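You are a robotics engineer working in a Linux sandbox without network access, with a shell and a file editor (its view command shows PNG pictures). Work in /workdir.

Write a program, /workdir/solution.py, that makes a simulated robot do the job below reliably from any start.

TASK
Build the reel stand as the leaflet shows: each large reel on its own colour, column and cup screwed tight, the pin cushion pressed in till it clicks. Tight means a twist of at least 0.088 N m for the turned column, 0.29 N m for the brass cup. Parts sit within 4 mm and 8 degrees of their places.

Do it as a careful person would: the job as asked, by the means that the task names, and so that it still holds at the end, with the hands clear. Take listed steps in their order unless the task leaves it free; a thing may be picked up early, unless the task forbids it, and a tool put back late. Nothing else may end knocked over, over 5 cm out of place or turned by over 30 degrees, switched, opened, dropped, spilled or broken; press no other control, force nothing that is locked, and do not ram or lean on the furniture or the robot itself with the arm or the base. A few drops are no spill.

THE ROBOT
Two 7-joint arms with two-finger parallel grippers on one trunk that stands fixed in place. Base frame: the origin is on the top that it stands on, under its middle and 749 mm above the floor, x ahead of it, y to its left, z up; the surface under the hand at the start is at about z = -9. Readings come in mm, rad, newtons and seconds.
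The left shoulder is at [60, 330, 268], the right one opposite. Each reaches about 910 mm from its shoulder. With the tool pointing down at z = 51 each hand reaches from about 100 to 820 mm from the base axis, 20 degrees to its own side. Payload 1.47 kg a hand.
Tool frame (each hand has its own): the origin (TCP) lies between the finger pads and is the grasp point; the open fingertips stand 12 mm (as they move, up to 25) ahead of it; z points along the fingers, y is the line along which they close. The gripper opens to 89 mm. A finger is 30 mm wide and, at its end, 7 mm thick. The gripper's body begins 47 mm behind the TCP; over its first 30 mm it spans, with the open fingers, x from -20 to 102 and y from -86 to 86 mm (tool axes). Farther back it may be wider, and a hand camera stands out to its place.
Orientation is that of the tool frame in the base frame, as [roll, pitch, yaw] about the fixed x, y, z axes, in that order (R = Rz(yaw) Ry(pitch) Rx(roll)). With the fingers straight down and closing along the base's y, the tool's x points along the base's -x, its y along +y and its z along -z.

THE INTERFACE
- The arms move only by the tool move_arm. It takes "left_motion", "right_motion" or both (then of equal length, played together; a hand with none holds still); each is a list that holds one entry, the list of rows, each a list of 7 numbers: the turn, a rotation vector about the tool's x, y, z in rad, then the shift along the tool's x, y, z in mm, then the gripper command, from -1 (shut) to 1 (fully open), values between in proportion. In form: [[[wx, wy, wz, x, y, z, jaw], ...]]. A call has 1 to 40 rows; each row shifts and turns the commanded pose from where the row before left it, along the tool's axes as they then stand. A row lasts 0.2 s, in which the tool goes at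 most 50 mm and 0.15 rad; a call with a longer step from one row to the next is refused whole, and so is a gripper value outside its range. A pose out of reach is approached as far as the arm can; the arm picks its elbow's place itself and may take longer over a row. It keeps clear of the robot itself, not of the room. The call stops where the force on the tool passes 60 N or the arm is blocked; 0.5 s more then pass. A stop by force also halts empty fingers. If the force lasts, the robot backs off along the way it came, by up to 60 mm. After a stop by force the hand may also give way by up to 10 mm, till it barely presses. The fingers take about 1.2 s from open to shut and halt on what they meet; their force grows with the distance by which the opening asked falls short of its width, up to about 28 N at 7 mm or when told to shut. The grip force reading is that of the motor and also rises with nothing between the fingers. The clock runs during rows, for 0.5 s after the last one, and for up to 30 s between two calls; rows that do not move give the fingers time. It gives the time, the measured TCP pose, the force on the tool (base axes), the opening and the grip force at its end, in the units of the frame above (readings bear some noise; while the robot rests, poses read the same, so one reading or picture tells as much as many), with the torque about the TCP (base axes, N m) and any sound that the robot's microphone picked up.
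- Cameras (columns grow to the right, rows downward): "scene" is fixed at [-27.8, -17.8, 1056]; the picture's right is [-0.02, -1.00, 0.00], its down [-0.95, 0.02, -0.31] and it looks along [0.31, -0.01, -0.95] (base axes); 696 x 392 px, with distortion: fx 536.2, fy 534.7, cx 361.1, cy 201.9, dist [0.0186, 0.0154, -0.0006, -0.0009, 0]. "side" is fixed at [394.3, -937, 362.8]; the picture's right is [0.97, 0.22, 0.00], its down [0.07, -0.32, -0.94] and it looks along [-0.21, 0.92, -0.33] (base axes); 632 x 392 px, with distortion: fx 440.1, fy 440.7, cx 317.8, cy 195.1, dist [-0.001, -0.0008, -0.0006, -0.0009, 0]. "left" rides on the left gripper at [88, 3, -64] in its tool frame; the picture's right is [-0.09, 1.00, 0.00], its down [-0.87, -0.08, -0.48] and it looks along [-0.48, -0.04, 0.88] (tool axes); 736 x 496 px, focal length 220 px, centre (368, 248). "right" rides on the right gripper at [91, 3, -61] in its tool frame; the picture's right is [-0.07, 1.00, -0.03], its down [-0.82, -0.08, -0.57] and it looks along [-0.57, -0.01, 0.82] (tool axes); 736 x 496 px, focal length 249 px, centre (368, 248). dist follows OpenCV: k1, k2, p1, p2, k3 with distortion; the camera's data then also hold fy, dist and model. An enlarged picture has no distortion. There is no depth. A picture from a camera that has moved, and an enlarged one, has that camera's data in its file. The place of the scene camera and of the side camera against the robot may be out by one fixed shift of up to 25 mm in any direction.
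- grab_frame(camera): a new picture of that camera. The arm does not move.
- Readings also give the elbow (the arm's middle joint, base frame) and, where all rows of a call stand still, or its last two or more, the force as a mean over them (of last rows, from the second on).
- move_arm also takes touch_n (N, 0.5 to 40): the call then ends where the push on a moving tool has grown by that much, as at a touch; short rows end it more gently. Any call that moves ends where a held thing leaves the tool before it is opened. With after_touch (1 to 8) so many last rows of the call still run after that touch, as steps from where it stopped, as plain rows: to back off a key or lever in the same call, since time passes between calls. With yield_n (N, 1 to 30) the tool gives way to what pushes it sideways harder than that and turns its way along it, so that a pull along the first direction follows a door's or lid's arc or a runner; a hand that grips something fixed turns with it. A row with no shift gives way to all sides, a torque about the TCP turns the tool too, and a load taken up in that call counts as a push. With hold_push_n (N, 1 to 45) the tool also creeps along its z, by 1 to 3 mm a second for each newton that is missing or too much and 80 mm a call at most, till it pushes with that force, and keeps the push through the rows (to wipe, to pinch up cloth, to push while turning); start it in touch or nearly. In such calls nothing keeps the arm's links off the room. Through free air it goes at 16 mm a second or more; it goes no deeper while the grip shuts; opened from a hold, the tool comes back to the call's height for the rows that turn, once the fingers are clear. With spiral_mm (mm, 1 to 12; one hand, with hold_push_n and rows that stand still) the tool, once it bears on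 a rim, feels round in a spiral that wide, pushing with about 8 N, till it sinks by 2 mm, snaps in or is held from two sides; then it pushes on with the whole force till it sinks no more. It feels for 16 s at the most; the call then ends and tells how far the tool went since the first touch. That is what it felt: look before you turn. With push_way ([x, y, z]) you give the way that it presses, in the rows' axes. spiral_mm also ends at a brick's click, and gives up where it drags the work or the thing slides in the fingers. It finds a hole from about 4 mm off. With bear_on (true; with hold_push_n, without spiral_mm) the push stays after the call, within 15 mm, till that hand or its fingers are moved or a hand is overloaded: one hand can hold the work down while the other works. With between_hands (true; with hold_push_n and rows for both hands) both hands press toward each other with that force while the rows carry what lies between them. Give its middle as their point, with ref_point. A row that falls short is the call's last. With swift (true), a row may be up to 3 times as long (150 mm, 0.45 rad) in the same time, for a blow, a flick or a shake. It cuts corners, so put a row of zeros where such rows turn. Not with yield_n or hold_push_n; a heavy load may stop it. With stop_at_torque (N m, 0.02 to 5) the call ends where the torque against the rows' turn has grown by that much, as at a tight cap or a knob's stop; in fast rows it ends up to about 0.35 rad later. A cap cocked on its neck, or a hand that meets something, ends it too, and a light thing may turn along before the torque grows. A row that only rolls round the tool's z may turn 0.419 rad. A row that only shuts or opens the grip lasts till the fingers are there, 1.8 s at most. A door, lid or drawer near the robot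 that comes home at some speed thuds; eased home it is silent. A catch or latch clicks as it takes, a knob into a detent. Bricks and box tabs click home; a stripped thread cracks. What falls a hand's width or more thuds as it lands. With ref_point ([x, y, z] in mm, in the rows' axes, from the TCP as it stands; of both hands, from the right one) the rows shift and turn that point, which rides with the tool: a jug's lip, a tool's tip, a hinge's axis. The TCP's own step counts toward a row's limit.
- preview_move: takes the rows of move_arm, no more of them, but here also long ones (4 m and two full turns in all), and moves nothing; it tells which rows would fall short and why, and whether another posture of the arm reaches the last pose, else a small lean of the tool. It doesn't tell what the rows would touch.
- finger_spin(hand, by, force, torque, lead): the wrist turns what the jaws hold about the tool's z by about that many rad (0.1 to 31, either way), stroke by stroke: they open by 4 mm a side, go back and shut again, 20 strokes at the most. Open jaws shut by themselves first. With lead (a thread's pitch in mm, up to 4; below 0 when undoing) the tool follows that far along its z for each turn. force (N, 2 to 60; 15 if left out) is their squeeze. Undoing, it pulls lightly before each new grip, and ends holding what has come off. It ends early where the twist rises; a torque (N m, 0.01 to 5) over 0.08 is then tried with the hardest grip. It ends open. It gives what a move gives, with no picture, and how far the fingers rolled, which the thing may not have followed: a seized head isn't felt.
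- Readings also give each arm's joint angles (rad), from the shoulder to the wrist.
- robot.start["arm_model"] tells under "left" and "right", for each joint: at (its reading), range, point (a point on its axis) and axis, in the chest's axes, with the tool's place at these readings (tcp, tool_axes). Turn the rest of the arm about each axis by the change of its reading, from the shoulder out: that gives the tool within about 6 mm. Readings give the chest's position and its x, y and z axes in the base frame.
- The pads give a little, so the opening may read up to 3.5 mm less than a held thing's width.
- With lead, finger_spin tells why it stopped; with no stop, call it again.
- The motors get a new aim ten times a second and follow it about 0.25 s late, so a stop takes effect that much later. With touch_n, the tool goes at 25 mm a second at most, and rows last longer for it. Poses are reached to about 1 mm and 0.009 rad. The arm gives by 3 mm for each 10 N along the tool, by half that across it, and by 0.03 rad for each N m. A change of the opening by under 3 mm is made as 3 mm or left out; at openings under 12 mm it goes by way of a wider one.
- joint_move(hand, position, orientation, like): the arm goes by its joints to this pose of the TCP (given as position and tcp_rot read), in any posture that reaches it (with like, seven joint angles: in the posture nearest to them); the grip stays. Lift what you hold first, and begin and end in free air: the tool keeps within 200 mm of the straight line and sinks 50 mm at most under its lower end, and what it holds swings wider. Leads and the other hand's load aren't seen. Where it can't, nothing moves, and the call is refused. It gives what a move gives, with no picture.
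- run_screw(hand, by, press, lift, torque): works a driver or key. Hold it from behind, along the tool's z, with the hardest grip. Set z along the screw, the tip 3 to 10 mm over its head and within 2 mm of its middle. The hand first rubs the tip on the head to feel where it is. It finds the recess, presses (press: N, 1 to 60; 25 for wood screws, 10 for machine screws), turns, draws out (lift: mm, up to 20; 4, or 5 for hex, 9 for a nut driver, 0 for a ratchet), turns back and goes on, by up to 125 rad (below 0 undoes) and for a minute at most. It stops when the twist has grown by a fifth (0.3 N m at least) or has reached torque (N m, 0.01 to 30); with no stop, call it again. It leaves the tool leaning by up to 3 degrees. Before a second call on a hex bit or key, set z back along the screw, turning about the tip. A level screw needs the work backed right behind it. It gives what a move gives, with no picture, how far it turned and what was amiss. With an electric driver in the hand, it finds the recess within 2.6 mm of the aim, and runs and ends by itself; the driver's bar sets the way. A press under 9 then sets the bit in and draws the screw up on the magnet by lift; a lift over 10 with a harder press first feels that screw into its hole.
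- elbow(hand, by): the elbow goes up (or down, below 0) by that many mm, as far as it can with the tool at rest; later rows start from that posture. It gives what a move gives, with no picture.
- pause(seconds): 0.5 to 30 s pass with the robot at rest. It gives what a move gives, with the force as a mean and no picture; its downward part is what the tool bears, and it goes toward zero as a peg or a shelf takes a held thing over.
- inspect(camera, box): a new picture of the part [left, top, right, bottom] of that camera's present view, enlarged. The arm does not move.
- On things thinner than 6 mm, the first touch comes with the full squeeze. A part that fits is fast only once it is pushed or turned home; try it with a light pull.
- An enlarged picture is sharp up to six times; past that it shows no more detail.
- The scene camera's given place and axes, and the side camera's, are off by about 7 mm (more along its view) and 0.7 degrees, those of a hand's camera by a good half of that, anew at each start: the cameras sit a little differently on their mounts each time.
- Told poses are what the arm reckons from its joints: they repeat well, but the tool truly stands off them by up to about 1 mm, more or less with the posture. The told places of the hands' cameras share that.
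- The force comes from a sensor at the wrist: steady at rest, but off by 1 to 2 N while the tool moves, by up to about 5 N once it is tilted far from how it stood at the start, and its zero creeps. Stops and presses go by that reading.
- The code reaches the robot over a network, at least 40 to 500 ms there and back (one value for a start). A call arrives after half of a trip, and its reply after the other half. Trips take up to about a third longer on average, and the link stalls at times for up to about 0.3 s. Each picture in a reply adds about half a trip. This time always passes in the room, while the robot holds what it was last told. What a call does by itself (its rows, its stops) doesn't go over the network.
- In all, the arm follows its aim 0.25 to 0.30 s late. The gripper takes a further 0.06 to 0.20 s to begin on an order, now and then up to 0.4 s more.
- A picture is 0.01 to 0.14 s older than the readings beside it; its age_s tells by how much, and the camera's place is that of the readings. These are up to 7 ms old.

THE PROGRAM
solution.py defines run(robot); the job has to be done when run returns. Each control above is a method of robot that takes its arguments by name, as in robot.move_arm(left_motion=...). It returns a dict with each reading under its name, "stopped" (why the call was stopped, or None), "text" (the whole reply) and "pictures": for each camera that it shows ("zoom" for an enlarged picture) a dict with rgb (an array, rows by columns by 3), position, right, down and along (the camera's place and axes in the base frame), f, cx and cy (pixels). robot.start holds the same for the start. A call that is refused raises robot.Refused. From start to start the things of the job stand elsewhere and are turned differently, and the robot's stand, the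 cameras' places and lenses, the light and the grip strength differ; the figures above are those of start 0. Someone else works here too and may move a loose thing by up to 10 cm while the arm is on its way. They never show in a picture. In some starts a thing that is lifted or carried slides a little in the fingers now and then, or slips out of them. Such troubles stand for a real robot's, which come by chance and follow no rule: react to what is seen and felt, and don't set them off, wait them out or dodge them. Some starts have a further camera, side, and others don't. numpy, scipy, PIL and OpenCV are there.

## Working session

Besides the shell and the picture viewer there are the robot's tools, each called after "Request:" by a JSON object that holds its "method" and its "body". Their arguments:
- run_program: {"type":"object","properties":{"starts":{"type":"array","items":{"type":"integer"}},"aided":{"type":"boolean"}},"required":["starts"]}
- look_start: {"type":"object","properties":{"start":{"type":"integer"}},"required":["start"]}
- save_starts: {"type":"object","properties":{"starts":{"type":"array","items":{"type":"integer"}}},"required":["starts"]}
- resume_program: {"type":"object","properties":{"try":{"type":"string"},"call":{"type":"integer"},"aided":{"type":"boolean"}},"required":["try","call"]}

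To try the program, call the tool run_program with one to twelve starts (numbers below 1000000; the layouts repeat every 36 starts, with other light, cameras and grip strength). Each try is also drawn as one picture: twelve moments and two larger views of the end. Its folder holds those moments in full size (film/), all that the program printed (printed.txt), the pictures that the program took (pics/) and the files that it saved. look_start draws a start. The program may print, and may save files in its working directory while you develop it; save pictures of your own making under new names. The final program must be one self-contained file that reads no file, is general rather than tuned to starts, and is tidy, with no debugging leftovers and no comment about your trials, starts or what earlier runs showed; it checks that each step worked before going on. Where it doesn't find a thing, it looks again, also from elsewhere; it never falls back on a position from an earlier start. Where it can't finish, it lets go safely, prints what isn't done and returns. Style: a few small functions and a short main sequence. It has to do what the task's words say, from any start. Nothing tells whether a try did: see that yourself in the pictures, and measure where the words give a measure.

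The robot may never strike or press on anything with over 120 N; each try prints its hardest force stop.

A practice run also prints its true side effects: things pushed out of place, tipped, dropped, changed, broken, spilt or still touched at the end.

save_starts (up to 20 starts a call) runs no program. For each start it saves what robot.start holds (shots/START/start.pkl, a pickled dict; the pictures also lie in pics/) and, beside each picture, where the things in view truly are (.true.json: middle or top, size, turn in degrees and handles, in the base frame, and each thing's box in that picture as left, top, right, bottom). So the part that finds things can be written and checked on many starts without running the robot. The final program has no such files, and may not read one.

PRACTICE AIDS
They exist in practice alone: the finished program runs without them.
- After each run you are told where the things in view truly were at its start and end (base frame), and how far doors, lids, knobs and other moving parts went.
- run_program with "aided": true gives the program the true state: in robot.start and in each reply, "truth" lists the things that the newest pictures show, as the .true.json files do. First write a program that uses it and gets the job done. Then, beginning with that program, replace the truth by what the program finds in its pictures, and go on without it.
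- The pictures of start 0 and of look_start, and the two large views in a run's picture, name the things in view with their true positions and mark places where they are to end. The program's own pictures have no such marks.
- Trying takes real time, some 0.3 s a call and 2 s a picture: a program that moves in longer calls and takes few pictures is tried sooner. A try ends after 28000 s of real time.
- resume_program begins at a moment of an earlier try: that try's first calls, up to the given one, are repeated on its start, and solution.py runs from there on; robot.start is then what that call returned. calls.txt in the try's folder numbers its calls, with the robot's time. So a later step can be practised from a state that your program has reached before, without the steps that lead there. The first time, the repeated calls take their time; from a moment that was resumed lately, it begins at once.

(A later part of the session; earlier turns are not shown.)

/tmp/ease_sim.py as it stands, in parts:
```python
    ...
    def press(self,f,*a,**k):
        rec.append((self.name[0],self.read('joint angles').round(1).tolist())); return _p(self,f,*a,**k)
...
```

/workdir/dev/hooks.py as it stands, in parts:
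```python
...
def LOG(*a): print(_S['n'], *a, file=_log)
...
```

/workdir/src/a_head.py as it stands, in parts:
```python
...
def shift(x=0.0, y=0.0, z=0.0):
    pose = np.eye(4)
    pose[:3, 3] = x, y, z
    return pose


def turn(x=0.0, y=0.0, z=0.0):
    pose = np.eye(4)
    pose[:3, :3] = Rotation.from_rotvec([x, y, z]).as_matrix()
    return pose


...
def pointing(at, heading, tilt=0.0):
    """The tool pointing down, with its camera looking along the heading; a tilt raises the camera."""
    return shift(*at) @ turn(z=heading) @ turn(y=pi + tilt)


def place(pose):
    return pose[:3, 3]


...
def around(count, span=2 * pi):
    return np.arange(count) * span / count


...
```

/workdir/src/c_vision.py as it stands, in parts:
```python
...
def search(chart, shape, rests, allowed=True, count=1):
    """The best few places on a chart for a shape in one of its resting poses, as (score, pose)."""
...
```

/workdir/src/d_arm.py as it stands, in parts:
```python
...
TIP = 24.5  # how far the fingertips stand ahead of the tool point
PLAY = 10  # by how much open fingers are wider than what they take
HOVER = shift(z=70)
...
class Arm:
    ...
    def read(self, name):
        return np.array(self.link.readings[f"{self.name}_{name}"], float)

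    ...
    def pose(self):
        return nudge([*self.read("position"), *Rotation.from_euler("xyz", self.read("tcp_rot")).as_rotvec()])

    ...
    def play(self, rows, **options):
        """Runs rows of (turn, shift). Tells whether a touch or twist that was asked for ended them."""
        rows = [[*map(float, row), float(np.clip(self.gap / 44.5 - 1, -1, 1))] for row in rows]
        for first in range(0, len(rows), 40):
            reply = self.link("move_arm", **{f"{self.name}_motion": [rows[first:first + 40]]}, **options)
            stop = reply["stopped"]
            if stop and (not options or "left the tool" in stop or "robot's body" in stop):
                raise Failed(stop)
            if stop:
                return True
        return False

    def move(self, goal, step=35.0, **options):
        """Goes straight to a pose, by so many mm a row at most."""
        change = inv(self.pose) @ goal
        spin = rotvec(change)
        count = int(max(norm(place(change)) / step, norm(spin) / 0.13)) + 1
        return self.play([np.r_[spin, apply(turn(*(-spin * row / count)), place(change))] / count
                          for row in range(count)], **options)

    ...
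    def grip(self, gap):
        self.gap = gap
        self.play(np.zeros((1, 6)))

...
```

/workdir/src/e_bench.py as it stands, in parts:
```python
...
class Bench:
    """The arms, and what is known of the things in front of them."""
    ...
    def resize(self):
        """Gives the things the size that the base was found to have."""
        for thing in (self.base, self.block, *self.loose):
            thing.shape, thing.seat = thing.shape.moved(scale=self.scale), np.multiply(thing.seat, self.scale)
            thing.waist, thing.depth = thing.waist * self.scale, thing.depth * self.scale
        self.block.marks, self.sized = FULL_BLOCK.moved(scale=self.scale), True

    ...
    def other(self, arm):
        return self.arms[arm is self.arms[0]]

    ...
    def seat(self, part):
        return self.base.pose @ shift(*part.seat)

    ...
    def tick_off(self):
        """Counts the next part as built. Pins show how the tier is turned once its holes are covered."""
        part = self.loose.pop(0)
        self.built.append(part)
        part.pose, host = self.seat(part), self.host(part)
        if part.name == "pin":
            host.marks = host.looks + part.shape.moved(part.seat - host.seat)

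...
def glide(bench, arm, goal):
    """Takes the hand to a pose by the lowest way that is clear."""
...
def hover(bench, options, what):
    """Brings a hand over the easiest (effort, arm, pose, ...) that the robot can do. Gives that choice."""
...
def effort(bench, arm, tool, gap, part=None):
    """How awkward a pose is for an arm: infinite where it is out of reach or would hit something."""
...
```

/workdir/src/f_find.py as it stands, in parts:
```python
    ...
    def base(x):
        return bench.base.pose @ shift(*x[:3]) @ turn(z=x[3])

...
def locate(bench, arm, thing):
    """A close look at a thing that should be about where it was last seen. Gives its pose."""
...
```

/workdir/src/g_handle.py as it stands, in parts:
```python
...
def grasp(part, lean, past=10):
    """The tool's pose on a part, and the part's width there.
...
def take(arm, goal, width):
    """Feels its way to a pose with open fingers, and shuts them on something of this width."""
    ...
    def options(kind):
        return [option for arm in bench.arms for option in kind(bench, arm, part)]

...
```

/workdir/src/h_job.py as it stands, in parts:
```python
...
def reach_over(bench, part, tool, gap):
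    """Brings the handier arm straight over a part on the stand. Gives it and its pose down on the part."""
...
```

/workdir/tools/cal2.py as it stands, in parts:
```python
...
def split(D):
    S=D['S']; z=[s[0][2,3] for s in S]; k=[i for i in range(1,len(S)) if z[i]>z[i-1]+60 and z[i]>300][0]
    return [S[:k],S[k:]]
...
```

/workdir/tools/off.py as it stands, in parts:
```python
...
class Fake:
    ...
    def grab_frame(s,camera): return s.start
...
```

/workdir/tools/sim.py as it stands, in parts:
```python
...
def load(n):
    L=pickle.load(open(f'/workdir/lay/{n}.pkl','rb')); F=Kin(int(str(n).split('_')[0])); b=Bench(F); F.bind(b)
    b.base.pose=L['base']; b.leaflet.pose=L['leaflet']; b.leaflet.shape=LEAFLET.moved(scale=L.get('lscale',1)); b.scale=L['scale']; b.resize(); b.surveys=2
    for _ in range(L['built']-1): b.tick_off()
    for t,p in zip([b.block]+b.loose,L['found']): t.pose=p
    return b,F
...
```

Request:
{"method": "run_program", "body": {"starts": [352,4,19,24], "aided": true}}

```text
start 352: the program ran to its end; ended at 1428 s after 852 calls; force stops 0; side effects: none; picture: runs/061_start352/film.png
truly, at the start (base frame, mm): reel stand base middle [270.0, 60.0, 27.0], turned -97.0 degrees; large red reel middle [426.0, -314.0, 21.0], turned 69.0 degrees; large yellow reel middle [94.0, 144.0, 21.0], turned 32.0 degrees; large green reel middle [167.0, 179.0, 21.0], turned 100.0 degrees; large blue reel middle [291.0, 222.0, 21.0], turned 131.0 degrees; large pink reel middle [293.0, 382.0, 21.0], turned -110.0 degrees; upper tier middle [171.0, -140.0, 13.0], turned 36.0 degrees; brass pin middle [403.0, -92.0, 27.0], turned -97.0 degrees; small white reel middle [501.0, 298.0, 14.0], turned -136.0 degrees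; brass pin middle [396.0, -128.0, 27.0], turned 114.0 degrees; small white reel middle [397.0, 407.0, 14.0], turned -11.0 degrees; brass pin middle [388.0, -165.0, 27.0], turned -121.0 degrees; small white reel middle [317.0, -128.0, 14.0], turned -119.0 degrees; brass pin middle [381.0, -202.0, 27.0], turned -89.0 degrees; small white reel middle [314.0, -304.0, 14.0], turned 178.0 degrees; turned column middle [380.0, 232.0, 14.0], turned -163.0 degrees
truly, at the end (base frame, mm): reel stand base middle [270.0, 60.0, 27.0], turned -97.0 degrees; large red reel middle [208.0, 68.0, 40.0], turned 122.0 degrees; large yellow reel middle [244.0, 3.0, 40.0], turned -115.0 degrees; large green reel middle [316.0, 18.0, 40.0], turned 134.0 degrees; large blue reel middle [325.0, 90.0, 40.0], turned 132.0 degrees; large pink reel middle [260.0, 120.0, 40.0], turned -169.0 degrees; upper tier middle [270.0, 60.0, 107.0], turned 79.0 degrees; brass pin middle [403.0, -92.0, 27.0], turned -97.0 degrees; small white reel middle [501.0, 298.0, 14.0], turned -136.0 degrees; brass pin middle [396.0, -128.0, 27.0], turned 114.0 degrees; small white reel middle [397.0, 407.0, 14.0], turned -11.0 degrees; brass pin middle [388.0, -165.0, 27.0], turned -121.0 degrees; small white reel middle [317.0, -128.0, 14.0], turned -119.0 degrees; brass pin middle [381.0, -202.0, 27.0], turned -89.0 degrees; small white reel middle [314.0, -304.0, 14.0], turned 178.0 degrees; turned column middle [270.0, 60.0, 75.0], turned -62.0 degrees
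cup: stopped (right hand): the held thing left the tool; the commanded pose is now the measured one
Stopped, as enough. Not done: pin, pin, pin, pin, small reel, small reel, small reel, small reel, cushion.

start 4: the program ran to its end; ended at 1940 s after 1106 calls; force stops 0; side effects: none; picture: runs/061_start4/film.png
truly, at the start (base frame, mm): reel stand base middle [182.0, 133.0, 23.0], turned 154.0 degrees; large red reel middle [72.0, -71.0, 18.0], turned 32.0 degrees; large yellow reel middle [151.0, 518.0, 18.0], turned 35.0 degrees; large green reel middle [386.0, -205.0, 18.0], turned 32.0 degrees; large blue reel middle [121.0, -123.0, 18.0], turned 95.0 degrees; large pink reel middle [446.0, 376.0, 18.0], turned 145.0 degrees; upper tier middle [308.0, -117.0, 9.0], turned -82.0 degrees; brass pin middle [241.0, 451.0, 23.0], turned 50.0 degrees; small white reel middle [345.0, 190.0, 10.0], turned -152.0 degrees; brass pin middle [235.0, 415.0, 23.0], turned 82.0 degrees; small white reel middle [92.0, 251.0, 10.0], turned -77.0 degrees; brass pin middle [228.0, 379.0, 23.0], turned -73.0 degrees; small white reel middle [360.0, 61.0, 10.0], turned 10.0 degrees; brass pin middle [222.0, 343.0, 23.0], turned -156.0 degrees; small white reel middle [258.0, -209.0, 10.0], turned -100.0 degrees; turned column middle [417.0, -96.0, 10.0], turned -87.0 degrees
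truly, at the end (base frame, mm): reel stand base middle [182.0, 132.0, 23.0], turned 154.0 degrees; large red reel middle [209.0, 186.0, 36.0], turned 150.0 degrees; large green reel middle [128.0, 103.0, 36.0], turned 127.0 degrees; large blue reel middle [193.0, 72.0, 36.0], turned 116.0 degrees; large pink reel middle [243.0, 123.0, 36.0], turned 136.0 degrees; upper tier middle [182.0, 131.0, 101.0], turned -30.0 degrees; brass pin middle [241.0, 451.0, 23.0], turned 50.0 degrees; small white reel middle [345.0, 190.0, 10.0], turned -152.0 degrees; brass pin middle [235.0, 415.0, 23.0], turned 82.0 degrees; small white reel middle [182.0, -17.0, 10.0], turned 12.0 degrees; brass pin middle [228.0, 379.0, 23.0], turned -73.0 degrees; small white reel middle [360.0, 61.0, 10.0], turned 10.0 degrees; brass pin middle [222.0, 343.0, 23.0], turned -156.0 degrees; small white reel middle [258.0, -209.0, 10.0], turned -100.0 degrees; turned column middle [182.0, 132.0, 70.0], turned -136.0 degrees; brass cup middle [182.0, 132.0, 130.0], turned 25.0 degrees
cup: the tier is not in line with the red reel
cup: the tier is not in line with the red reel
Stopped, as enough. Not done: pin, pin, pin, pin, small reel, small reel, small reel, small reel, cushion.

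start 19: the program crashed; ended at 667 s after 442 calls; force stops 0; side effects: none; picture: runs/061_start19/film.png
truly, at the start (base frame, mm): reel stand base middle [214.0, 42.0, 27.0], turned 107.0 degrees; large red reel middle [368.0, -260.0, 22.0], turned -54.0 degrees; large yellow reel middle [106.0, 230.0, 22.0], turned 59.0 degrees; large green reel middle [441.0, 126.0, 22.0], turned -160.0 degrees; large blue reel middle [489.0, 272.0, 22.0], turned -93.0 degrees; large pink reel middle [437.0, 376.0, 22.0], turned 24.0 degrees; upper tier middle [258.0, -153.0, 14.0], turned 145.0 degrees; brass pin middle [249.0, 394.0, 27.0], turned 166.0 degrees; small white reel middle [215.0, 256.0, 15.0], turned 135.0 degrees; brass pin middle [211.0, 394.0, 27.0], turned 71.0 degrees; small white reel middle [475.0, -237.0, 15.0], turned 83.0 degrees; brass pin middle [173.0, 394.0, 27.0], turned 49.0 degrees; small white reel middle [476.0, -10.0, 15.0], turned -101.0 degrees; brass pin middle [135.0, 394.0, 27.0], turned 115.0 degrees; small white reel middle [326.0, 377.0, 15.0], turned 57.0 degrees; turned column middle [400.0, -124.0, 15.0], turned 99.0 degrees
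truly, at the end (base frame, mm): 
large reel: stopped in row 3 (left hand): the held thing left the tool; the commanded pose is now the measured one
Traceback (most recent call last):
  File "solution.py", line 1508, in run
    build(bench)
    ~~~~~^^^^^^^
  File "solution.py", line 1498, in build
    add_part(bench, bench.loose[0])
    ~~~~~~~~^^^^^^^^^^^^^^^^^^^^^^^
  File "solution.py", line 1626, in add_part
    return _ap(b, p)
  File "solution.py", line 1553, in g
    try: r = f(*a, **k)
             ~^^^^^^^^^
  File "solution.py", line 1553, in g
    try: r = f(*a, **k)
             ~^^^^^^^^^
  File "solution.py", line 1480, in add_part
    return check_seated(bench, arm, part)
  File "solution.py", line 1558, in g
    if after: after(r, pre, *a)
              ~~~~~^^^^^^^^^^^^
  File "solution.py", line 1589, in a_seated
    LOG('   seated', p.name, 'q %.2f' % _S['q'], six(inv(b.seat(p)) @ _S['view'][3])[[0, 1, 2, 5]], TRUE(apply(b.seat(p), [0, 0, p.height / 2]), arm.name)); keep('seated')
                                                                                                    ~~~~^^^^^^^^^^^^^^^^^^^^^^^^^^^^^^^^^^^^^^^^^^^^^^^^^^
  File "solution.py", line 1546, in TRUE
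    t = min(T, key=lambda t: norm(t['centre'] - point))
ValueError: min() iterable argument is empty

start 24: the program ran to its end; ended at 4632 s after 2406 calls; force stops 0; side effects: none; picture: runs/061_start24/film.png
truly, at the start (base frame, mm): reel stand base middle [268.0, -90.0, 22.0], turned -105.0 degrees; large red reel middle [380.0, -39.0, 18.0], turned 65.0 degrees; large yellow reel middle [284.0, -459.0, 18.0], turned 99.0 degrees; large green reel middle [448.0, 104.0, 18.0], turned -127.0 degrees; large blue reel middle [284.0, -348.0, 18.0], turned -135.0 degrees; large pink reel middle [272.0, 167.0, 18.0], turned 154.0 degrees; upper tier middle [24.0, -161.0, 10.0], turned -34.0 degrees; brass pin middle [361.0, -275.0, 22.0], turned -58.0 degrees; small white reel middle [139.0, 115.0, 11.0], turned -10.0 degrees; brass pin middle [361.0, -308.0, 22.0], turned 12.0 degrees; small white reel middle [221.0, 67.0, 11.0], turned 119.0 degrees; brass pin middle [361.0, -342.0, 22.0], turned 50.0 degrees; small white reel middle [133.0, -463.0, 11.0], turned 3.0 degrees; brass pin middle [362.0, -376.0, 22.0], turned 36.0 degrees; small white reel middle [240.0, -297.0, 11.0], turned 1.0 degrees; turned column middle [248.0, 283.0, 11.0], turned 175.0 degrees
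truly, at the end (base frame, mm): reel stand base middle [267.0, -90.0, 22.0], turned -106.0 degrees; large red reel middle [214.0, -74.0, 35.0], turned 43.0 degrees; large yellow reel middle [236.0, -136.0, 35.0], turned 61.0 degrees; large green reel middle [302.0, -135.0, 35.0], turned 19.0 degrees; large blue reel middle [320.0, -72.0, 35.0], turned -64.0 degrees; large pink reel middle [266.0, -34.0, 35.0], turned 116.0 degrees; upper tier middle [267.0, -90.0, 94.0], turned 70.0 degrees; brass pin middle [361.0, -275.0, 22.0], turned -58.0 degrees; small white reel middle [139.0, 115.0, 11.0], turned -10.0 degrees; brass pin middle [361.0, -308.0, 22.0], turned 12.0 degrees; small white reel middle [221.0, 67.0, 11.0], turned 119.0 degrees; brass pin middle [361.0, -342.0, 22.0], turned 50.0 degrees; small white reel middle [133.0, -463.0, 11.0], turned 3.0 degrees; brass pin middle [362.0, -376.0, 22.0], turned 36.0 degrees; small white reel middle [240.0, -297.0, 11.0], turned 1.0 degrees; turned column middle [267.0, -90.0, 65.0], turned -103.0 degrees
large reel: the fingers did not get hold
tier: stopped (left hand): the arm was blocked (arm near the other arm); the commanded pose is now the measured one
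cup: the tier is not in line with the red reel
cup: the tier is not in line with the red reel
cup: the tier is not in line with the red reel
cup: the cup is not where it was seen
cup: no hand can get at the cup
cup: no hand can get at the cup
cup: no hand can get at the cup
cup: the cup does not get tight
cup: the cup is not where it was seen
Stopped, as the cup could not be fitted. Not done: cup, pin, pin, pin, pin, small reel, small reel, small reel, small reel, cushion.
```

```bash
cd /workdir; sed -i "s/    t = min(T, key=lambda t: norm(t\['centre'\] - point))/    if not T: return ''\n&/" dev/hooks.py; for s in 352 4 24; do echo == $s; sed -n '/PART cup/,$p' runs/061_start$s/log.txt | grep -E "YAW|FAILED|stroke twist 0.[2-9]" | sed "s/[(),']//g; s/reel//; s/uppe/T/; s/turn/C/" | cut -c1-100 | head -32; done
```

```text
== 352
438 FAILED in glide stopped right hand: the held thing left the tool; the commanded pose is now the 
438 FAILED in hover stopped right hand: the held thing left the tool; the commanded pose is now the 
438 FAILED in insert stopped right hand: the held thing left the tool; the commanded pose is now the
522 YAW before [ -97.0 0 [270.0 61.0] T 83.0 0  C -61.0 0 ]
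530 YAW dragged [ -97.0 0 [270.0 61.0] T 73.0 0  C -61.0 0 ]
631    stroke twist 0.44
639 YAW to ease [ -97.0 0 [270.0 60.0] T 73.0 0  C -61.0 0 ]
667 YAW eased [ -97.0 0 [270.0 60.0] T 69.0 0  C -61.0 0 ]
681 YAW dragged [ -97.0 0 [270.0 60.0] T 77.0 0  C -59.0 0 ]
701 YAW dragged [ -97.0 0 [270.0 60.0] T 80.0 0  C -58.0 0 ]
734    stroke twist 0.44
742 YAW to ease [ -97.0 0 [270.0 60.0] T 76.0 0  C -62.0 0 ]
768 YAW eased [ -97.0 0 [270.0 60.0] T 72.0 0  C -61.0 0 ]
789 YAW dragged [ -97.0 0 [270.0 60.0] T 77.0 0  C -60.0 0 ]
803 YAW dragged [ -97.0 0 [270.0 60.0] T 82.0 0  C -59.0 0 ]
828    stroke twist 0.48
844    YAWS [  [270.0 60.0 27.0] -97.0 Tr [270.0 60.0 107.0] 79.0 Ce [270.0 60.0 75.0] -62.0]
845 YAW end [ -97.0 0 [270.0 60.0] T 79.0 0  C -62.0 0 ]
== 4
489 YAW before [ 154.0 0 [182.0 133.0] T -26.0 0  C -136.0 0 ]
497 YAW dragged [ 154.0 0 [182.0 133.0] T -37.0 0  C -136.0 0 ]
600    stroke twist 0.39999999999999997
608 YAW to ease [ 154.0 0 [183.0 131.0] T -37.0 0  C -136.0 0 ]
636 YAW eased [ 154.0 0 [183.0 131.0] T -38.0 0  C -136.0 0 ]
658 YAW dragged [ 154.0 0 [183.0 131.0] T -37.0 0  C -135.0 0 ]
673 YAW dragged [ 154.0 0 [183.0 131.0] T -37.0 0  C -135.0 0 ]
697 YAW dragged [ 154.0 0 [183.0 131.0] T -36.0 0  C -135.0 0 ]
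711 YAW dragged [ 154.0 0 [183.0 131.0] T -35.0 0  C -135.0 0 ]
711 FAILED in screw the tier is not in line with the red  q 0.96
778 YAW dragged [ 154.0 0 [183.0 131.0] T -35.0 0  C -135.0 0 ]
796 YAW dragged [ 154.0 0 [183.0 131.0] T -34.0 0  C -135.0 0 ]
819 YAW dragged [ 154.0 0 [183.0 131.0] T -34.0 0  C -135.0 0 ]
832 YAW dragged [ 154.0 0 [183.0 131.0] T -34.0 0  C -135.0 0 ]
857 YAW dragged [ 154.0 0 [183.0 131.0] T -32.0 0  C -134.0 0 ]
857 FAILED in screw the tier is not in line with the red  q 0.92
928 YAW dragged [ 154.0 0 [183.0 131.0] T -31.0 0  C -134.0 0 ]
941 YAW dragged [ 154.0 0 [183.0 131.0] T -30.0 0  C -134.0 0 ]
968    stroke twist 0.47000000000000003
978 YAW to ease [ 154.0 0 [183.0 131.0] T -31.0 0  C -136.0 0 ]
1005 YAW eased [ 154.0 0 [183.0 132.0] T -32.0 0  C -136.0 0 ]
1022 YAW dragged [ 154.0 0 [183.0 132.0] T -31.0 0  C -136.0 0 ]
1044 YAW dragged [ 154.0 0 [183.0 132.0] T -31.0 0  C -136.0 0 ]
1057 YAW dragged [ 154.0 0 [183.0 132.0] T -30.0 0  C -136.0 0 ]
1080    stroke twist 0.45
1096    YAWS [  [182.0 132.0 23.0] 154.0 Tr [182.0 131.0 101.0] -30.0 Ce [182.0 132.0 70.0] -136.0]
1097 YAW end [ 154.0 0 [182.0 132.0] T -30.0 0  C -136.0 0 ]
== 24
562 YAW before [ -105.0 0 [268.0 -89.0] T 75.0 0  C -103.0 0 ]
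570 YAW dragged [ -105.0 0 [268.0 -89.0] T 64.0 0  C -103.0 0 ]
669    stroke twist 0.47
684 YAW to ease [ -106.0 0 [269.0 -88.0] T 63.0 0  C -103.0 0 ]
708 YAW eased [ -106.0 0 [269.0 -88.0] T 66.0 0  C -100.0 0 ]
722 YAW dragged [ -106.0 0 [269.0 -88.0] T 68.0 0  C -98.0 0 ]
741 YAW dragged [ -106.0 0 [269.0 -88.0] T 70.0 0  C -97.0 0 ]
759 YAW dragged [ -106.0 0 [269.0 -88.0] T 70.0 0  C -96.0 0 ]
793    stroke twist 0.46
801 YAW to ease [ -106.0 0 [269.0 -88.0] T 64.0 0  C -103.0 0 ]
827 YAW eased [ -106.0 0 [269.0 -88.0] T 65.0 0  C -103.0 0 ]
840 YAW dragged [ -106.0 0 [269.0 -88.0] T 66.0 0  C -102.0 0 ]
858 YAW dragged [ -106.0 0 [269.0 -88.0] T 68.0 0  C -101.0 0 ]
876 YAW dragged [ -106.0 0 [269.0 -88.0] T 71.0 0  C -98.0 0 ]
908    stroke twist 0.47
917 YAW to ease [ -106.0 0 [269.0 -88.0] T 66.0 0  C -103.0 0 ]
947 YAW eased [ -106.0 0 [269.0 -89.0] T 66.0 0  C -103.0 0 ]
966 YAW dragged [ -106.0 0 [269.0 -89.0] T 71.0 0  C -99.0 0 ]
996    stroke twist 0.52
1004 YAW to ease [ -106.0 0 [269.0 -89.0] T 67.0 0  C -103.0 0 ]
1030 YAW eased [ -106.0 0 [268.0 -89.0] T 67.0 0  C -103.0 0 ]
1044 YAW dragged [ -106.0 0 [268.0 -89.0] T 67.0 0  C -103.0 0 ]
1062 YAW dragged [ -106.0 0 [268.0 -89.0] T 69.0 0  C -101.0 0 ]
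1080 YAW dragged [ -106.0 0 [268.0 -89.0] T 70.0 0  C -101.0 0 ]
1098 YAW dragged [ -106.0 0 [268.0 -89.0] T 71.0 0  C -99.0 0 ]
1098 FAILED in screw the tier is not in line with the red  q 0.96
1167    stroke twist 0.62
1176 YAW to ease [ -106.0 0 [268.0 -89.0] T 67.0 0  C -103.0 0 ]
1206 YAW eased [ -106.0 0 [268.0 -89.0] T 70.0 0  C -101.0 0 ]
1226 YAW dragged [ -106.0 0 [268.0 -89.0] T 72.0 0  C -98.0 0 ]
1256    stroke twist 0.44
1264 YAW to ease [ -106.0 0 [268.0 -89.0] T 67.0 0  C -103.0 0 ]
```

```bash
cd /workdir; for s in 352 4 24; do echo == $s; sed -n '/PART cup/,$p' runs/061_start$s/log.txt | sed -n '/to ease/,/dragged/p' | grep -E " [lr] p |took" | sed 's/   */ /g' | cut -c1-130 | head -12; done; grep -n -B12 -A3 "near the other" runs/061_start24/log.txt | cut -c1-210 | sed 's/   */ /g' | head -40
```

```text
== 352
655 took 45.2 of 45.7 off [ 0.2 -2.5 -0.4]
656 r p [282.8, 0.7, 134.4] j7 0.806 F [1.1, -1.2, 1.9] Tz 0.14 o 0.0 g 21.6 touch
657 r p [283.7, 0.8, 134.4] j7 0.791 F [-7.9, -8.1, 33.5] Tz 0.37 o 0.0 g 22.2 
658 l p [268.8, 53.2, 166.4] j7 1.623 F [8.6, -7.7, 2.6] Tz -0.69 o 44.1 g 26.3 
678 r p [291.7, 15.8, 132.3] j7 0.485 F [1.4, -0.6, 1.9] Tz 0.01 o 0.0 g 21.9 touch
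679 r p [301.2, 21.5, 132.3] j7 0.309 F [1.4, -2.1, 3.9] Tz 0.0 o 0.0 g 21.6 
756 took 44.8 of 45.7 off [ 0.8 -0.5 -0.7]
757 r p [302.3, 7.4, 134.5] j7 0.778 F [1.0, -0.9, 1.8] Tz 0.08 o 0.0 g 21.9 touch
758 r p [303.5, 7.8, 134.1] j7 0.768 F [-7.1, -6.1, 33.8] Tz 0.29 o 0.0 g 21.7 
759 l p [270.7, 60.5, 166.4] j7 1.62 F [-2.9, 2.2, 1.2] Tz -0.83 o 44.1 g 26.0 
786 l p [315.2, 80.5, 132.1] j7 -0.688 F [-0.5, 1.2, 1.4] Tz 0.0 o 0.0 g 22.3 touch
787 l p [310.3, 87.4, 132.2] j7 -0.546 F [1.1, -0.4, 2.8] Tz 0.0 o 0.0 g 21.9 
== 4
624 took 44.4 of 44.7 off [ 0.1 -0.7 -0.3]
625 r p [208.1, 75.5, 129.0] j7 0.798 F [-2.2, -1.0, -0.1] Tz -0.32 o 0.0 g 22.0 touch
626 r p [210.3, 76.4, 128.8] j7 0.777 F [-8.0, -12.0, 35.3] Tz -0.08 o 0.0 g 21.5 
627 l p [183.7, 132.3, 158.3] j7 1.473 F [-5.1, 1.3, 4.0] Tz -0.03 o 44.0 g 25.5 
655 l p [188.1, 83.5, 126.4] j7 0.546 F [-0.2, 0.3, 1.1] Tz 0.02 o 0.0 g 21.8 touch
656 l p [197.0, 86.1, 126.6] j7 0.707 F [-0.8, -0.3, 4.1] Tz 0.01 o 0.0 g 21.5 
993 took 44.8 of 44.7 off [-0.1 0.2 -0.2]
994 r p [178.3, 70.8, 128.9] j7 1.005 F [-1.5, -0.4, -0.7] Tz -0.23 o 0.0 g 23.1 touch
995 r p [178.8, 70.8, 128.5] j7 0.976 F [-7.5, -16.7, 37.3] Tz -0.1 o 0.0 g 22.3 
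996 l p [182.7, 130.2, 158.2] j7 1.464 F [1.5, -3.1, 2.9] Tz -0.25 o 43.2 g 23.6 
1019 r p [135.6, 121.0, 126.6] j7 -0.258 F [-0.2, 0.1, 0.7] Tz -0.01 o 0.0 g 22.9 touch
1020 r p [136.6, 116.5, 126.4] j7 -0.375 F [-1.6, 0.1, 3.4] Tz -0.05 o 0.0 g 22.1 
== 24
696 took 40.8 of 40.9 off [-0.4 0.5 0.3]
697 l p [267.9, -32.6, 122.3] j7 0.838 F [0.0, -0.3, 0.0] Tz 0.0 o 0.0 g 22.2 touch
698 l p [268.9, -33.4, 121.9] j7 0.808 F [-8.4, 10.1, 34.6] Tz -0.13 o 0.0 g 21.6 
699 r p [267.8, -88.6, 148.4] j7 0.862 F [-3.3, -0.9, 3.9] Tz -0.54 o 40.0 g 24.3 
719 l p [309.6, -72.9, 119.9] j7 -0.049 F [-0.4, 0.3, 0.7] Tz -0.01 o 0.0 g 21.7 touch
720 l p [307.3, -66.7, 119.6] j7 0.075 F [0.5, -0.6, 2.4] Tz -0.02 o 0.0 g 21.3 
814 took 39.6 of 40.9 off [-0.4 -0.7 1.2]
815 r p [271.1, -145.0, 121.4] j7 0.717 F [-0.6, 0.6, 0.4] Tz -0.06 o 0.0 g 22.8 touch
816 r p [272.7, -145.1, 121.1] j7 0.689 F [-11.0, -1.3, 34.4] Tz 0.08 o 0.0 g 21.9 
817 l p [268.5, -90.1, 148.9] j7 2.609 F [0.7, -2.2, 2.9] Tz -0.42 o 39.6 g 28.4 
837 r p [254.3, -47.3, 119.0] j7 0.185 F [0.3, 0.1, 0.8] Tz -0.01 o 0.0 g 23.2 touch
838 r p [247.6, -50.2, 119.2] j7 0.037 F [0.3, 1.2, 5.2] Tz -0.05 o 0.0 g 22.3 
151-411 inserted [ 0.7 0.2 -0. ]
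152-412 locate base l q 0.77 at [268.2 -88.8 -3.3] moved [ 0.2 -0.2] -0.0
153-414 seated large reel q 0.96 [-0.4 -0.9 -0.5 1.4] TRUE large pink r d [0.3 0.1 1.1] tilt 0
154-414 PART tier t 811.1 cpu 173
155-418 ['left hand would fall short: row 1 (row 1: the arm would meet the other arm; short by 44.0 mm and 0.087 rad; no clear posture reaches the last pose fro']
156-418 FAILED in glide the arm would fall short left [ 24.7 -161.7 107.5] [ 0. 0. -1.]
157-421 ['left hand out of reach, approached as far as the arm can: row 1 (row 1: the arm would meet the other arm; short by 16.0 mm and 0.0 rad)']
158-422 ['left hand would fall short: row 1 (row 1: the arm would meet the other arm; short by 246.0 mm and 0.0 rad; another posture of the arm reaches the last']
159-427 ['left hand would fall short: row 1 (row 1: the arm would meet the other arm; short by 31.0 mm and 0.07 rad; no clear posture reaches the last pose from']
160-427 FAILED in glide the arm would fall short left [ 24.7 -161.7 107.5] [ 0. 0. -1.]
161-430 ['left hand would fall short: row 1 (row 1: the arm would meet the other arm; short by 45.0 mm and 0.087 rad; no clear posture reaches the last pose fro']
162-430 FAILED in glide the arm would fall short left [ 24.7 -161.7 107.5] [ 0. 0. -1.]
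163:432 l p [199.4, -130.8, 204.2] j7 -1.421 F [-7.7, -2.4, 3.0] Tz -0.03 o 40.4 g 0.3 the arm was blocked (arm near the other
164:432 FAILED in glide stopped (left hand): the arm was blocked (arm near the other arm); the commanded pose is now the measured one left [ 24.7 -161.7 107.5] [ 0. -0. -1.]
165:432 FAILED in hover stopped (left hand): the arm was blocked (arm near the other arm); the commanded pose is now the measured one q 0.96
166-439 done clear_hands
167-470 survey base [267.7 -89.4 164.6] block [ 361 -325 6]; tier [ 25 -161 10]; cup [334 109 11]; pin [ 361 -275 22]; pin [ 361 -309 22]; pin [ 362 -342 22]; pin [ 362 -376 22]; small [221 68 
168-470 done make_room
```

```bash
cd /workdir; for s in 352 4 24; do echo == $s; sed -n '/PART cup/,$p' runs/061_start$s/log.txt | python3 -c "
import sys,re
rows=[];
for l in sys.stdin:
    m=re.search(r'j7 (\S+) F \[(.*?)\] Tz (\S+)',l)
    if 'took' in l: rows=[]
    if m: rows.append((float(m[1]),float(m[3])))
    if 'YAW eased' in l: print(l.split()[0],'eased Tz',rows[-1][1],end='; ')
    if 'stroke twist' in l and float(l.split()[-1])>.3: print('tight after %.2f rad'%(rows[0][0]-rows[-1][0]),[r[1] for r in rows[:3]])
" | head -9; done; grep -n "to ease" runs/061_start24/log.txt | head -1; sed -n '660,700p' runs/061_start24/calls.txt | tr '\n' ';' | sed 's/ s / /g; s/move_arm/m/g'; ls runs/061_start24/sv*
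```

```text
== 352
tight after 1.21 rad [0.04, 0.03, 0.04]
667 eased Tz -0.69; tight after -0.52 rad [0.07, 0.07, 0.32]
768 eased Tz -0.83; tight after 0.37 rad [0.06, 0.06, 0.34]
== 4
tight after 0.98 rad [0.04, 0.03, -0.02]
636 eased Tz -0.03; tight after -0.23 rad [0.14, 0.18, 0.25]
1005 eased Tz -0.25; tight after 0.10 rad [0.32, 0.38, 0.46]
== 24
tight after -0.32 rad [0.11, 0.2, 0.23]
708 eased Tz -0.54; tight after -0.49 rad [0.08, 0.08, 0.2]
827 eased Tz -0.42; tight after 0.67 rad [0.07, 0.07, 0.03]
947 eased Tz -0.42; tight after -0.06 rad [0.09, 0.43, 0.52]
1030 eased Tz -0.4; tight after 0.33 rad [0.08, 0.08, 0.62]
1206 eased Tz -0.24; tight after -0.30 rad [0.09, 0.1, 0.44]
1290 eased Tz -0.24; tight after 0.33 rad [0.02, 0.08, 0.43]
1476 eased Tz -0.13; tight after 0.32 rad [0.08, 0.12, 0.45]
1558 eased Tz -0.42; tight after -0.10 rad [0.09, 0.18, 0.42]
291:684 YAW to ease [('reel', -106.0, 0, [269.0, -88.0]), ('uppe', 63.0, 0, ''), ('turn', -103.0, 0, '')]
660 1266.5 m;661 1267.9 m;662 1270.0 m;663 1272.2 m;664 1275.3 joint_move;665 1276.7 joint_move;666 1278.2 m;667 1279.4 joint_move;668 1282.8 joint_move;669 1284.8 joint_move;670 1286.7 joint_move;671 1288.2 joint_move;672 1289.4 m;673 1289.8 preview_move;674 1290.2 inspect;675 1291.3 inspect;676 1292.3 grab_frame;677 1295.8 joint_move;678 1297.0 m;679 1297.4 preview_move;680 1299.2 m;681 1301.5 m;682 1304.4 joint_move;683 1305.6 m;684 1307.2 m;685 1308.4 m;686 1312.2 m;687 1313.3 m;688 1315.5 m;689 1317.5 m;690 1320.5 m;691 1324.7 m;692 1326.1 m;693 1327.9 m;694 1330.1 m;695 1332.7 m;696 1335.6 joint_move;697 1336.8 m;698 1338.2 joint_move;699 1340.5 m;700 1340.9 grab_frame;runs/061_start24/sv1.pkl
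runs/061_start24/sv10.pkl
runs/061_start24/sv11.pkl
runs/061_start24/sv2.pkl
runs/061_start24/sv3.pkl
runs/061_start24/sv4.pkl
runs/061_start24/sv5.pkl
runs/061_start24/sv6.pkl
runs/061_start24/sv7.pkl
runs/061_start24/sv8.pkl
runs/061_start24/sv9.pkl
```

```bash
cd /workdir; cat > dev/rv_common.py <<'EOF'

def setup(robot, path, built=8):
    b = _S['bench'] = Bench(robot); D = pickle.load(open('/workdir/runs/' + path, 'rb'))
    b.base.pose = D['base']; b.leaflet.pose = D['leaflet']; b.scale = D['scale']; b.resize(); b.surveys = 1
    b.arms[0].mount[:] = D['views'][0]['mount']; b.arms[1].mount[:] = D['views'][-1]['mount']
    for _ in range(D['built'] - 1): b.tick_off()
    for t, p in zip([b.block] + b.loose, D['found']): t.pose = p
    while len(b.built) < built: b.tick_off()
    cup = b.loose[0]; cup.pose = b.seat(cup)
    return b, cup
def YAWS(b, tag=''):
    _S['n'] += 1
    T = b.link.robot.grab_frame(camera=min(b.arms, key=lambda a: a.pose[2, 3]).name)['truth']
    LOG('YAW', tag, *[f"{t['name'].split()[-1][:3]} {t['yaw']:.0f}" for t in T if any(k in t['name'] for k in ('tier', 'base', 'column', 'cup'))])
def prop_up(bench, cup, seen, held):
    (tool, width), options = grasp(held, 0), []
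    for arm, spin, aside in product(bench.arms, around(4), (0.5, pi / 4, 1.07)):
        helper, spoke = bench.other(arm), seen @ turn(z=spin + aside)
        prop = spoke @ pointing(np.multiply((49, 0, 15), bench.scale), pi, -0.9) @ shift(-15, 0, -TIP)
        goal = pointing(place(bench.seat(cup) @ tool), pi + 0.9 * arm.side - 0.5)
        if helper.side * spoke[1, 0] > 0.6:
            cost = effort(bench, arm, goal, width + PLAY, cup) + effort(bench, helper, prop, 0, bench.deck)
            options.append((cost + 5 * abs(spoke[0, 0]), helper, prop, arm, goal))
    helper, prop, arm, goal = hover(bench, options, "the tier")
    helper.grip(0)
    helper.move(shift(z=6) @ prop, 12)
    glide(bench, arm, shift(40, 80 * arm.side) @ HOVER @ goal)
    arm.move(HOVER @ goal)
    take(arm, goal, width)
    helper.move(shift(z=-6) @ prop, 2, touch_n=3)
    return helper, prop, arm, goal, width
EOF
cat > dev/rv.py <<'EOF'

def run(robot):
    b, cup = setup(robot, '061_start24/sv2.pkl')
    arm, _ = reach_over(b, b.deck, shift(z=72 * b.scale + TIP), 0)
    helper, prop, arm, goal, width = prop_up(b, cup, locate(b, arm, b.deck), cup)
    helper.press(22, 10, bear_on=True); YAWS(b)
    for k in range(14):
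        arm.press(2, 2, -0.025)
        if k % 3 == 1: YAWS(b)
    robot.grab_frame(camera='scene')
    helper.move(shift(z=6) @ prop, 4); YAWS(b, 'lifted')
    for k in range(3):
        arm.press(2, 2, -0.05)
    YAWS(b)
    for k in range(14):
        arm.press(4, 2, 0.05)
        if arm.read('ft_torque')[2] > 0.2: break
    YAWS(b)
EOF
tools/mk dev/hooks.py dev/rv_common.py dev/rv.py
```

```text
1658 /workdir/solution.py
```

Request:
{"method": "resume_program", "body": {"try": "061_start24", "call": 672, "aided": true}}

```text
start 24: the program crashed; ended at 1320 s after 23 calls; force stops 0; side effects: the hand isn't clear of rs cup; picture: runs/062_start24/film.png
truly, at the start (base frame, mm): reel stand base middle [268.0, -90.0, 22.0], turned -105.0 degrees; large red reel middle [380.0, -39.0, 18.0], turned 65.0 degrees; large yellow reel middle [284.0, -459.0, 18.0], turned 99.0 degrees; large green reel middle [448.0, 104.0, 18.0], turned -127.0 degrees; large blue reel middle [284.0, -348.0, 18.0], turned -135.0 degrees; large pink reel middle [272.0, 167.0, 18.0], turned 154.0 degrees; upper tier middle [24.0, -161.0, 10.0], turned -34.0 degrees; brass pin middle [361.0, -275.0, 22.0], turned -58.0 degrees; small white reel middle [139.0, 115.0, 11.0], turned -10.0 degrees; brass pin middle [361.0, -308.0, 22.0], turned 12.0 degrees; small white reel middle [221.0, 67.0, 11.0], turned 119.0 degrees; brass pin middle [361.0, -342.0, 22.0], turned 50.0 degrees; small white reel middle [133.0, -463.0, 11.0], turned 3.0 degrees; brass pin middle [362.0, -376.0, 22.0], turned 36.0 degrees; small white reel middle [240.0, -297.0, 11.0], turned 1.0 degrees; turned column middle [248.0, 283.0, 11.0], turned 175.0 degrees
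truly, at the end (base frame, mm): reel stand base middle [269.0, -88.0, 22.0], turned -106.0 degrees; large red reel middle [215.0, -73.0, 35.0], turned 44.0 degrees; large yellow reel middle [238.0, -135.0, 35.0], turned 62.0 degrees; large green reel middle [304.0, -133.0, 35.0], turned 20.0 degrees; large blue reel middle [321.0, -70.0, 35.0], turned -63.0 degrees; large pink reel middle [267.0, -32.0, 35.0], turned 117.0 degrees; upper tier middle [268.0, -88.0, 94.0], turned 63.0 degrees; brass pin middle [361.0, -275.0, 22.0], turned -58.0 degrees; small white reel middle [139.0, 115.0, 11.0], turned -10.0 degrees; brass pin middle [361.0, -308.0, 22.0], turned 12.0 degrees; small white reel middle [221.0, 67.0, 11.0], turned 119.0 degrees; brass pin middle [361.0, -342.0, 22.0], turned 50.0 degrees; small white reel middle [133.0, -463.0, 11.0], turned 3.0 degrees; brass pin middle [362.0, -376.0, 22.0], turned 36.0 degrees; small white reel middle [240.0, -297.0, 11.0], turned 1.0 degrees; turned column middle [269.0, -88.0, 65.0], turned -103.0 degrees
Traceback (most recent call last):
  File "solution.py", line 1645, in run
    helper, prop, arm, goal, width = prop_up(b, cup, locate(b, arm, b.deck), cup)
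                                     ~~~~~~~^^^^^^^^^^^^^^^^^^^^^^^^^^^^^^^^^^^^^
  File "solution.py", line 1638, in prop_up
    take(arm, goal, width)
    ~~~~^^^^^^^^^^^^^^^^^^
  File "solution.py", line 1554, in g
    try: r = f(*a, **k)
             ~^^^^^^^^^
  File "solution.py", line 1122, in take
    raise Failed("the fingers were held up on their way")
<run_path>.Failed: the fingers were held up on their way
```

```bash
cd /workdir; sed 's/   */ /g' runs/062_start24/log.txt | cut -c1-130
```

```text
6 hover the tier left [267.8 -89.7 171.9] tilt 0.00 rank 0 cost 2.7 of 2 ()
7 locate base l q 0.78 at [268.9 -88.3 -3.3] moved [1.1 1.4] -0.1
8 locate tier l q 0.94 at [268.9 -87.6 80.4] moved [0. 0.6] -12.1
15 hover the tier right [ 269.9 -143. 121.4] tilt 0.90 rank 0 cost 4.4 of 4 (array([[ 0.9, 0.4, -0. , 268.9],
 [ 0.4, -0.9, -0. , -88.3],
 [ -0. , 0. , -1. , 144.9],
 [ 0. , 0. , 0. , 1. ]]),)
23 l p [268.8, -89.0, 151.8] j7 1.655 F [-1.2, 0.9, 0.8] Tz -0.04 o 50.8 g 0.1 touch (hand on the other arm)
23 FAILED in take the fingers were held up on their way q 0.94
```

```bash
cd /workdir; ls runs/062_start24/film runs/062_start24/pics | head -40; python3 -c "
from PIL import Image
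im=Image.open('runs/062_start24/film.png'); print(im.size)"
```

```text
runs/062_start24/film:
00_0s.png
01_38s.png
02_74s.png
03_140s.png
04_228s.png
05_317s.png
06_435s.png
07_599s.png
08_782s.png
09_985s.png
10_1156s.png
11_1320s.png

runs/062_start24/pics:
731_left.json
731_left.png
732_right.json
732_right.png
738_zoom.json
738_zoom.png
739_zoom.json
739_zoom.png
(1280, 1000)
```

View /workdir/runs/062_start24/film.png

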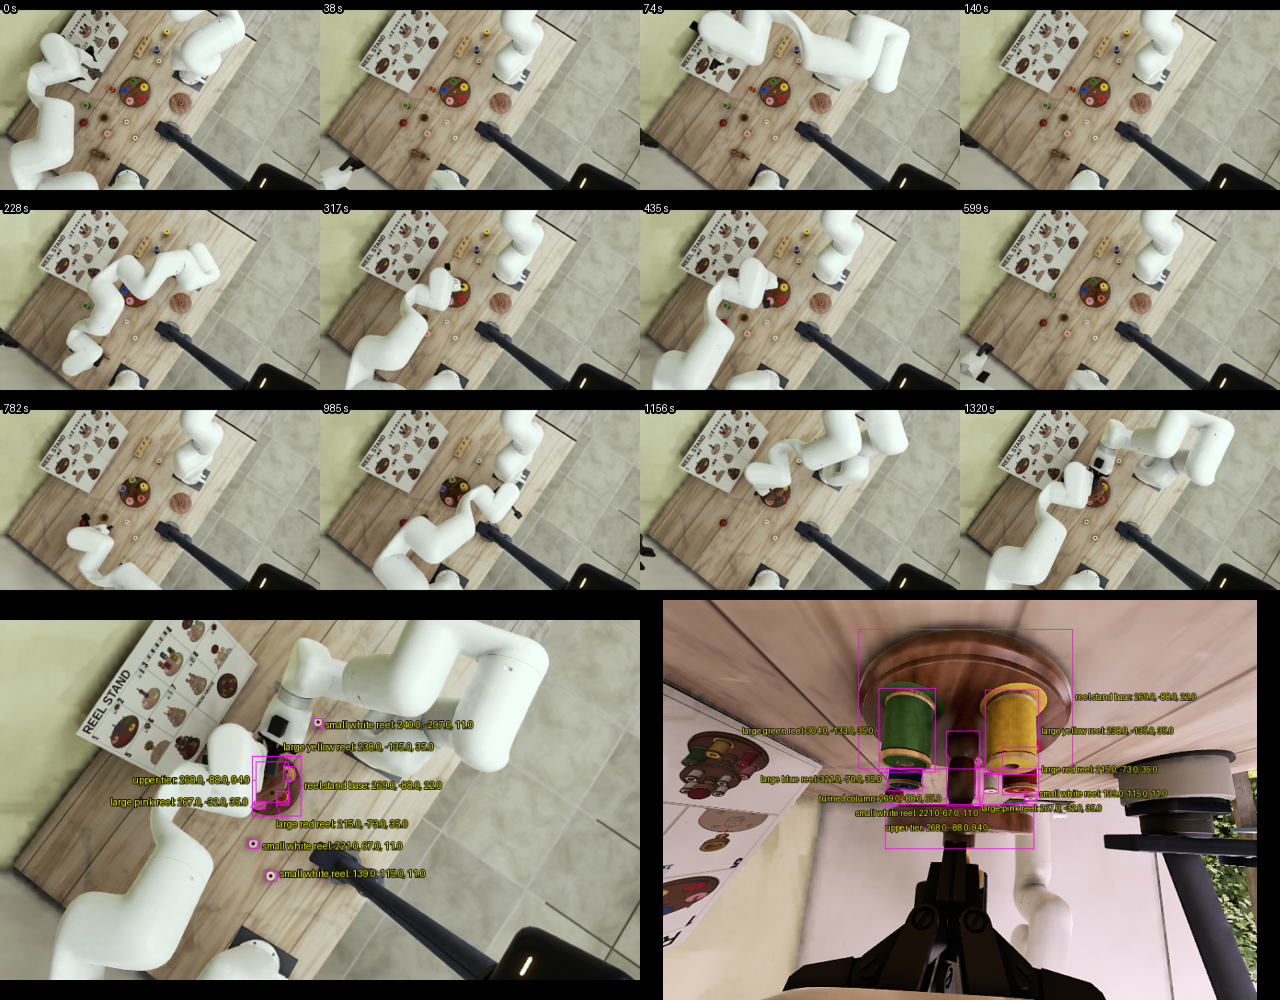

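```bash
cd /workdir; sed -i 's/pi, -0.9) @ shift(-15/pi, -1.0) @ shift(-15/; s/(49, 0, 15)/(52, 0, 15)/; s/pi + 0.9 \* arm.side - 0.5)/bearing(spoke[:, 0]) - 0.4)/; s/if helper.side \* spoke\[1, 0\] > 0.6:/if helper.side * spoke[1, 0] > 0.6 and arm.side < 0:/' dev/rv_common.py; tools/mk dev/hooks.py dev/rv_common.py dev/rv.py; python3 - <<'EOF'
import pickle,numpy as np
S=pickle.load(open('/workdir/shots/24/start.pkl','rb')); print(S['arm_model']['left']['range'])
EOF
```

```text
1658 /workdir/solution.py
[[-3.05433, 3.05433], [-2.02458, 2.05949], [-3.05433, 3.05433], [-0.05236, 3.15905], [-3.05433, 3.05433], [-1.65806, 3.10669], [-3.05433, 3.05433]]
```

Request:
{"method": "resume_program", "body": {"try": "061_start24", "call": 672, "aided": true}}

```text
start 24: the program ran to its end; ended at 1355 s after 54 calls; force stops 0; side effects: rs tier is still touched; rs cup is still touched; picture: runs/063_start24/film.png
truly, at the start (base frame, mm): reel stand base middle [268.0, -90.0, 22.0], turned -105.0 degrees; large red reel middle [380.0, -39.0, 18.0], turned 65.0 degrees; large yellow reel middle [284.0, -459.0, 18.0], turned 99.0 degrees; large green reel middle [448.0, 104.0, 18.0], turned -127.0 degrees; large blue reel middle [284.0, -348.0, 18.0], turned -135.0 degrees; large pink reel middle [272.0, 167.0, 18.0], turned 154.0 degrees; upper tier middle [24.0, -161.0, 10.0], turned -34.0 degrees; brass pin middle [361.0, -275.0, 22.0], turned -58.0 degrees; small white reel middle [139.0, 115.0, 11.0], turned -10.0 degrees; brass pin middle [361.0, -308.0, 22.0], turned 12.0 degrees; small white reel middle [221.0, 67.0, 11.0], turned 119.0 degrees; brass pin middle [361.0, -342.0, 22.0], turned 50.0 degrees; small white reel middle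 [133.0, -463.0, 11.0], turned 3.0 degrees; brass pin middle [362.0, -376.0, 22.0], turned 36.0 degrees; small white reel middle [240.0, -297.0, 11.0], turned 1.0 degrees; turned column middle [248.0, 283.0, 11.0], turned 175.0 degrees
truly, at the end (base frame, mm): reel stand base middle [269.0, -89.0, 22.0], turned -106.0 degrees; large red reel middle [215.0, -74.0, 35.0], turned 44.0 degrees; large yellow reel middle [239.0, -135.0, 35.0], turned 62.0 degrees; large green reel middle [305.0, -133.0, 35.0], turned 20.0 degrees; large blue reel middle [322.0, -70.0, 35.0], turned -63.0 degrees; large pink reel middle [268.0, -32.0, 35.0], turned 117.0 degrees; upper tier middle [269.0, -88.0, 94.0], turned 75.0 degrees; brass pin middle [361.0, -275.0, 22.0], turned -58.0 degrees; small white reel middle [139.0, 115.0, 11.0], turned -10.0 degrees; brass pin middle [361.0, -308.0, 22.0], turned 12.0 degrees; small white reel middle [221.0, 67.0, 11.0], turned 119.0 degrees; brass pin middle [361.0, -342.0, 22.0], turned 50.0 degrees; small white reel middle [133.0, -463.0, 11.0], turned 3.0 degrees; brass pin middle [362.0, -376.0, 22.0], turned 36.0 degrees; small white reel middle [240.0, -297.0, 11.0], turned 1.0 degrees; turned column middle [269.0, -89.0, 65.0], turned -91.0 degrees
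```

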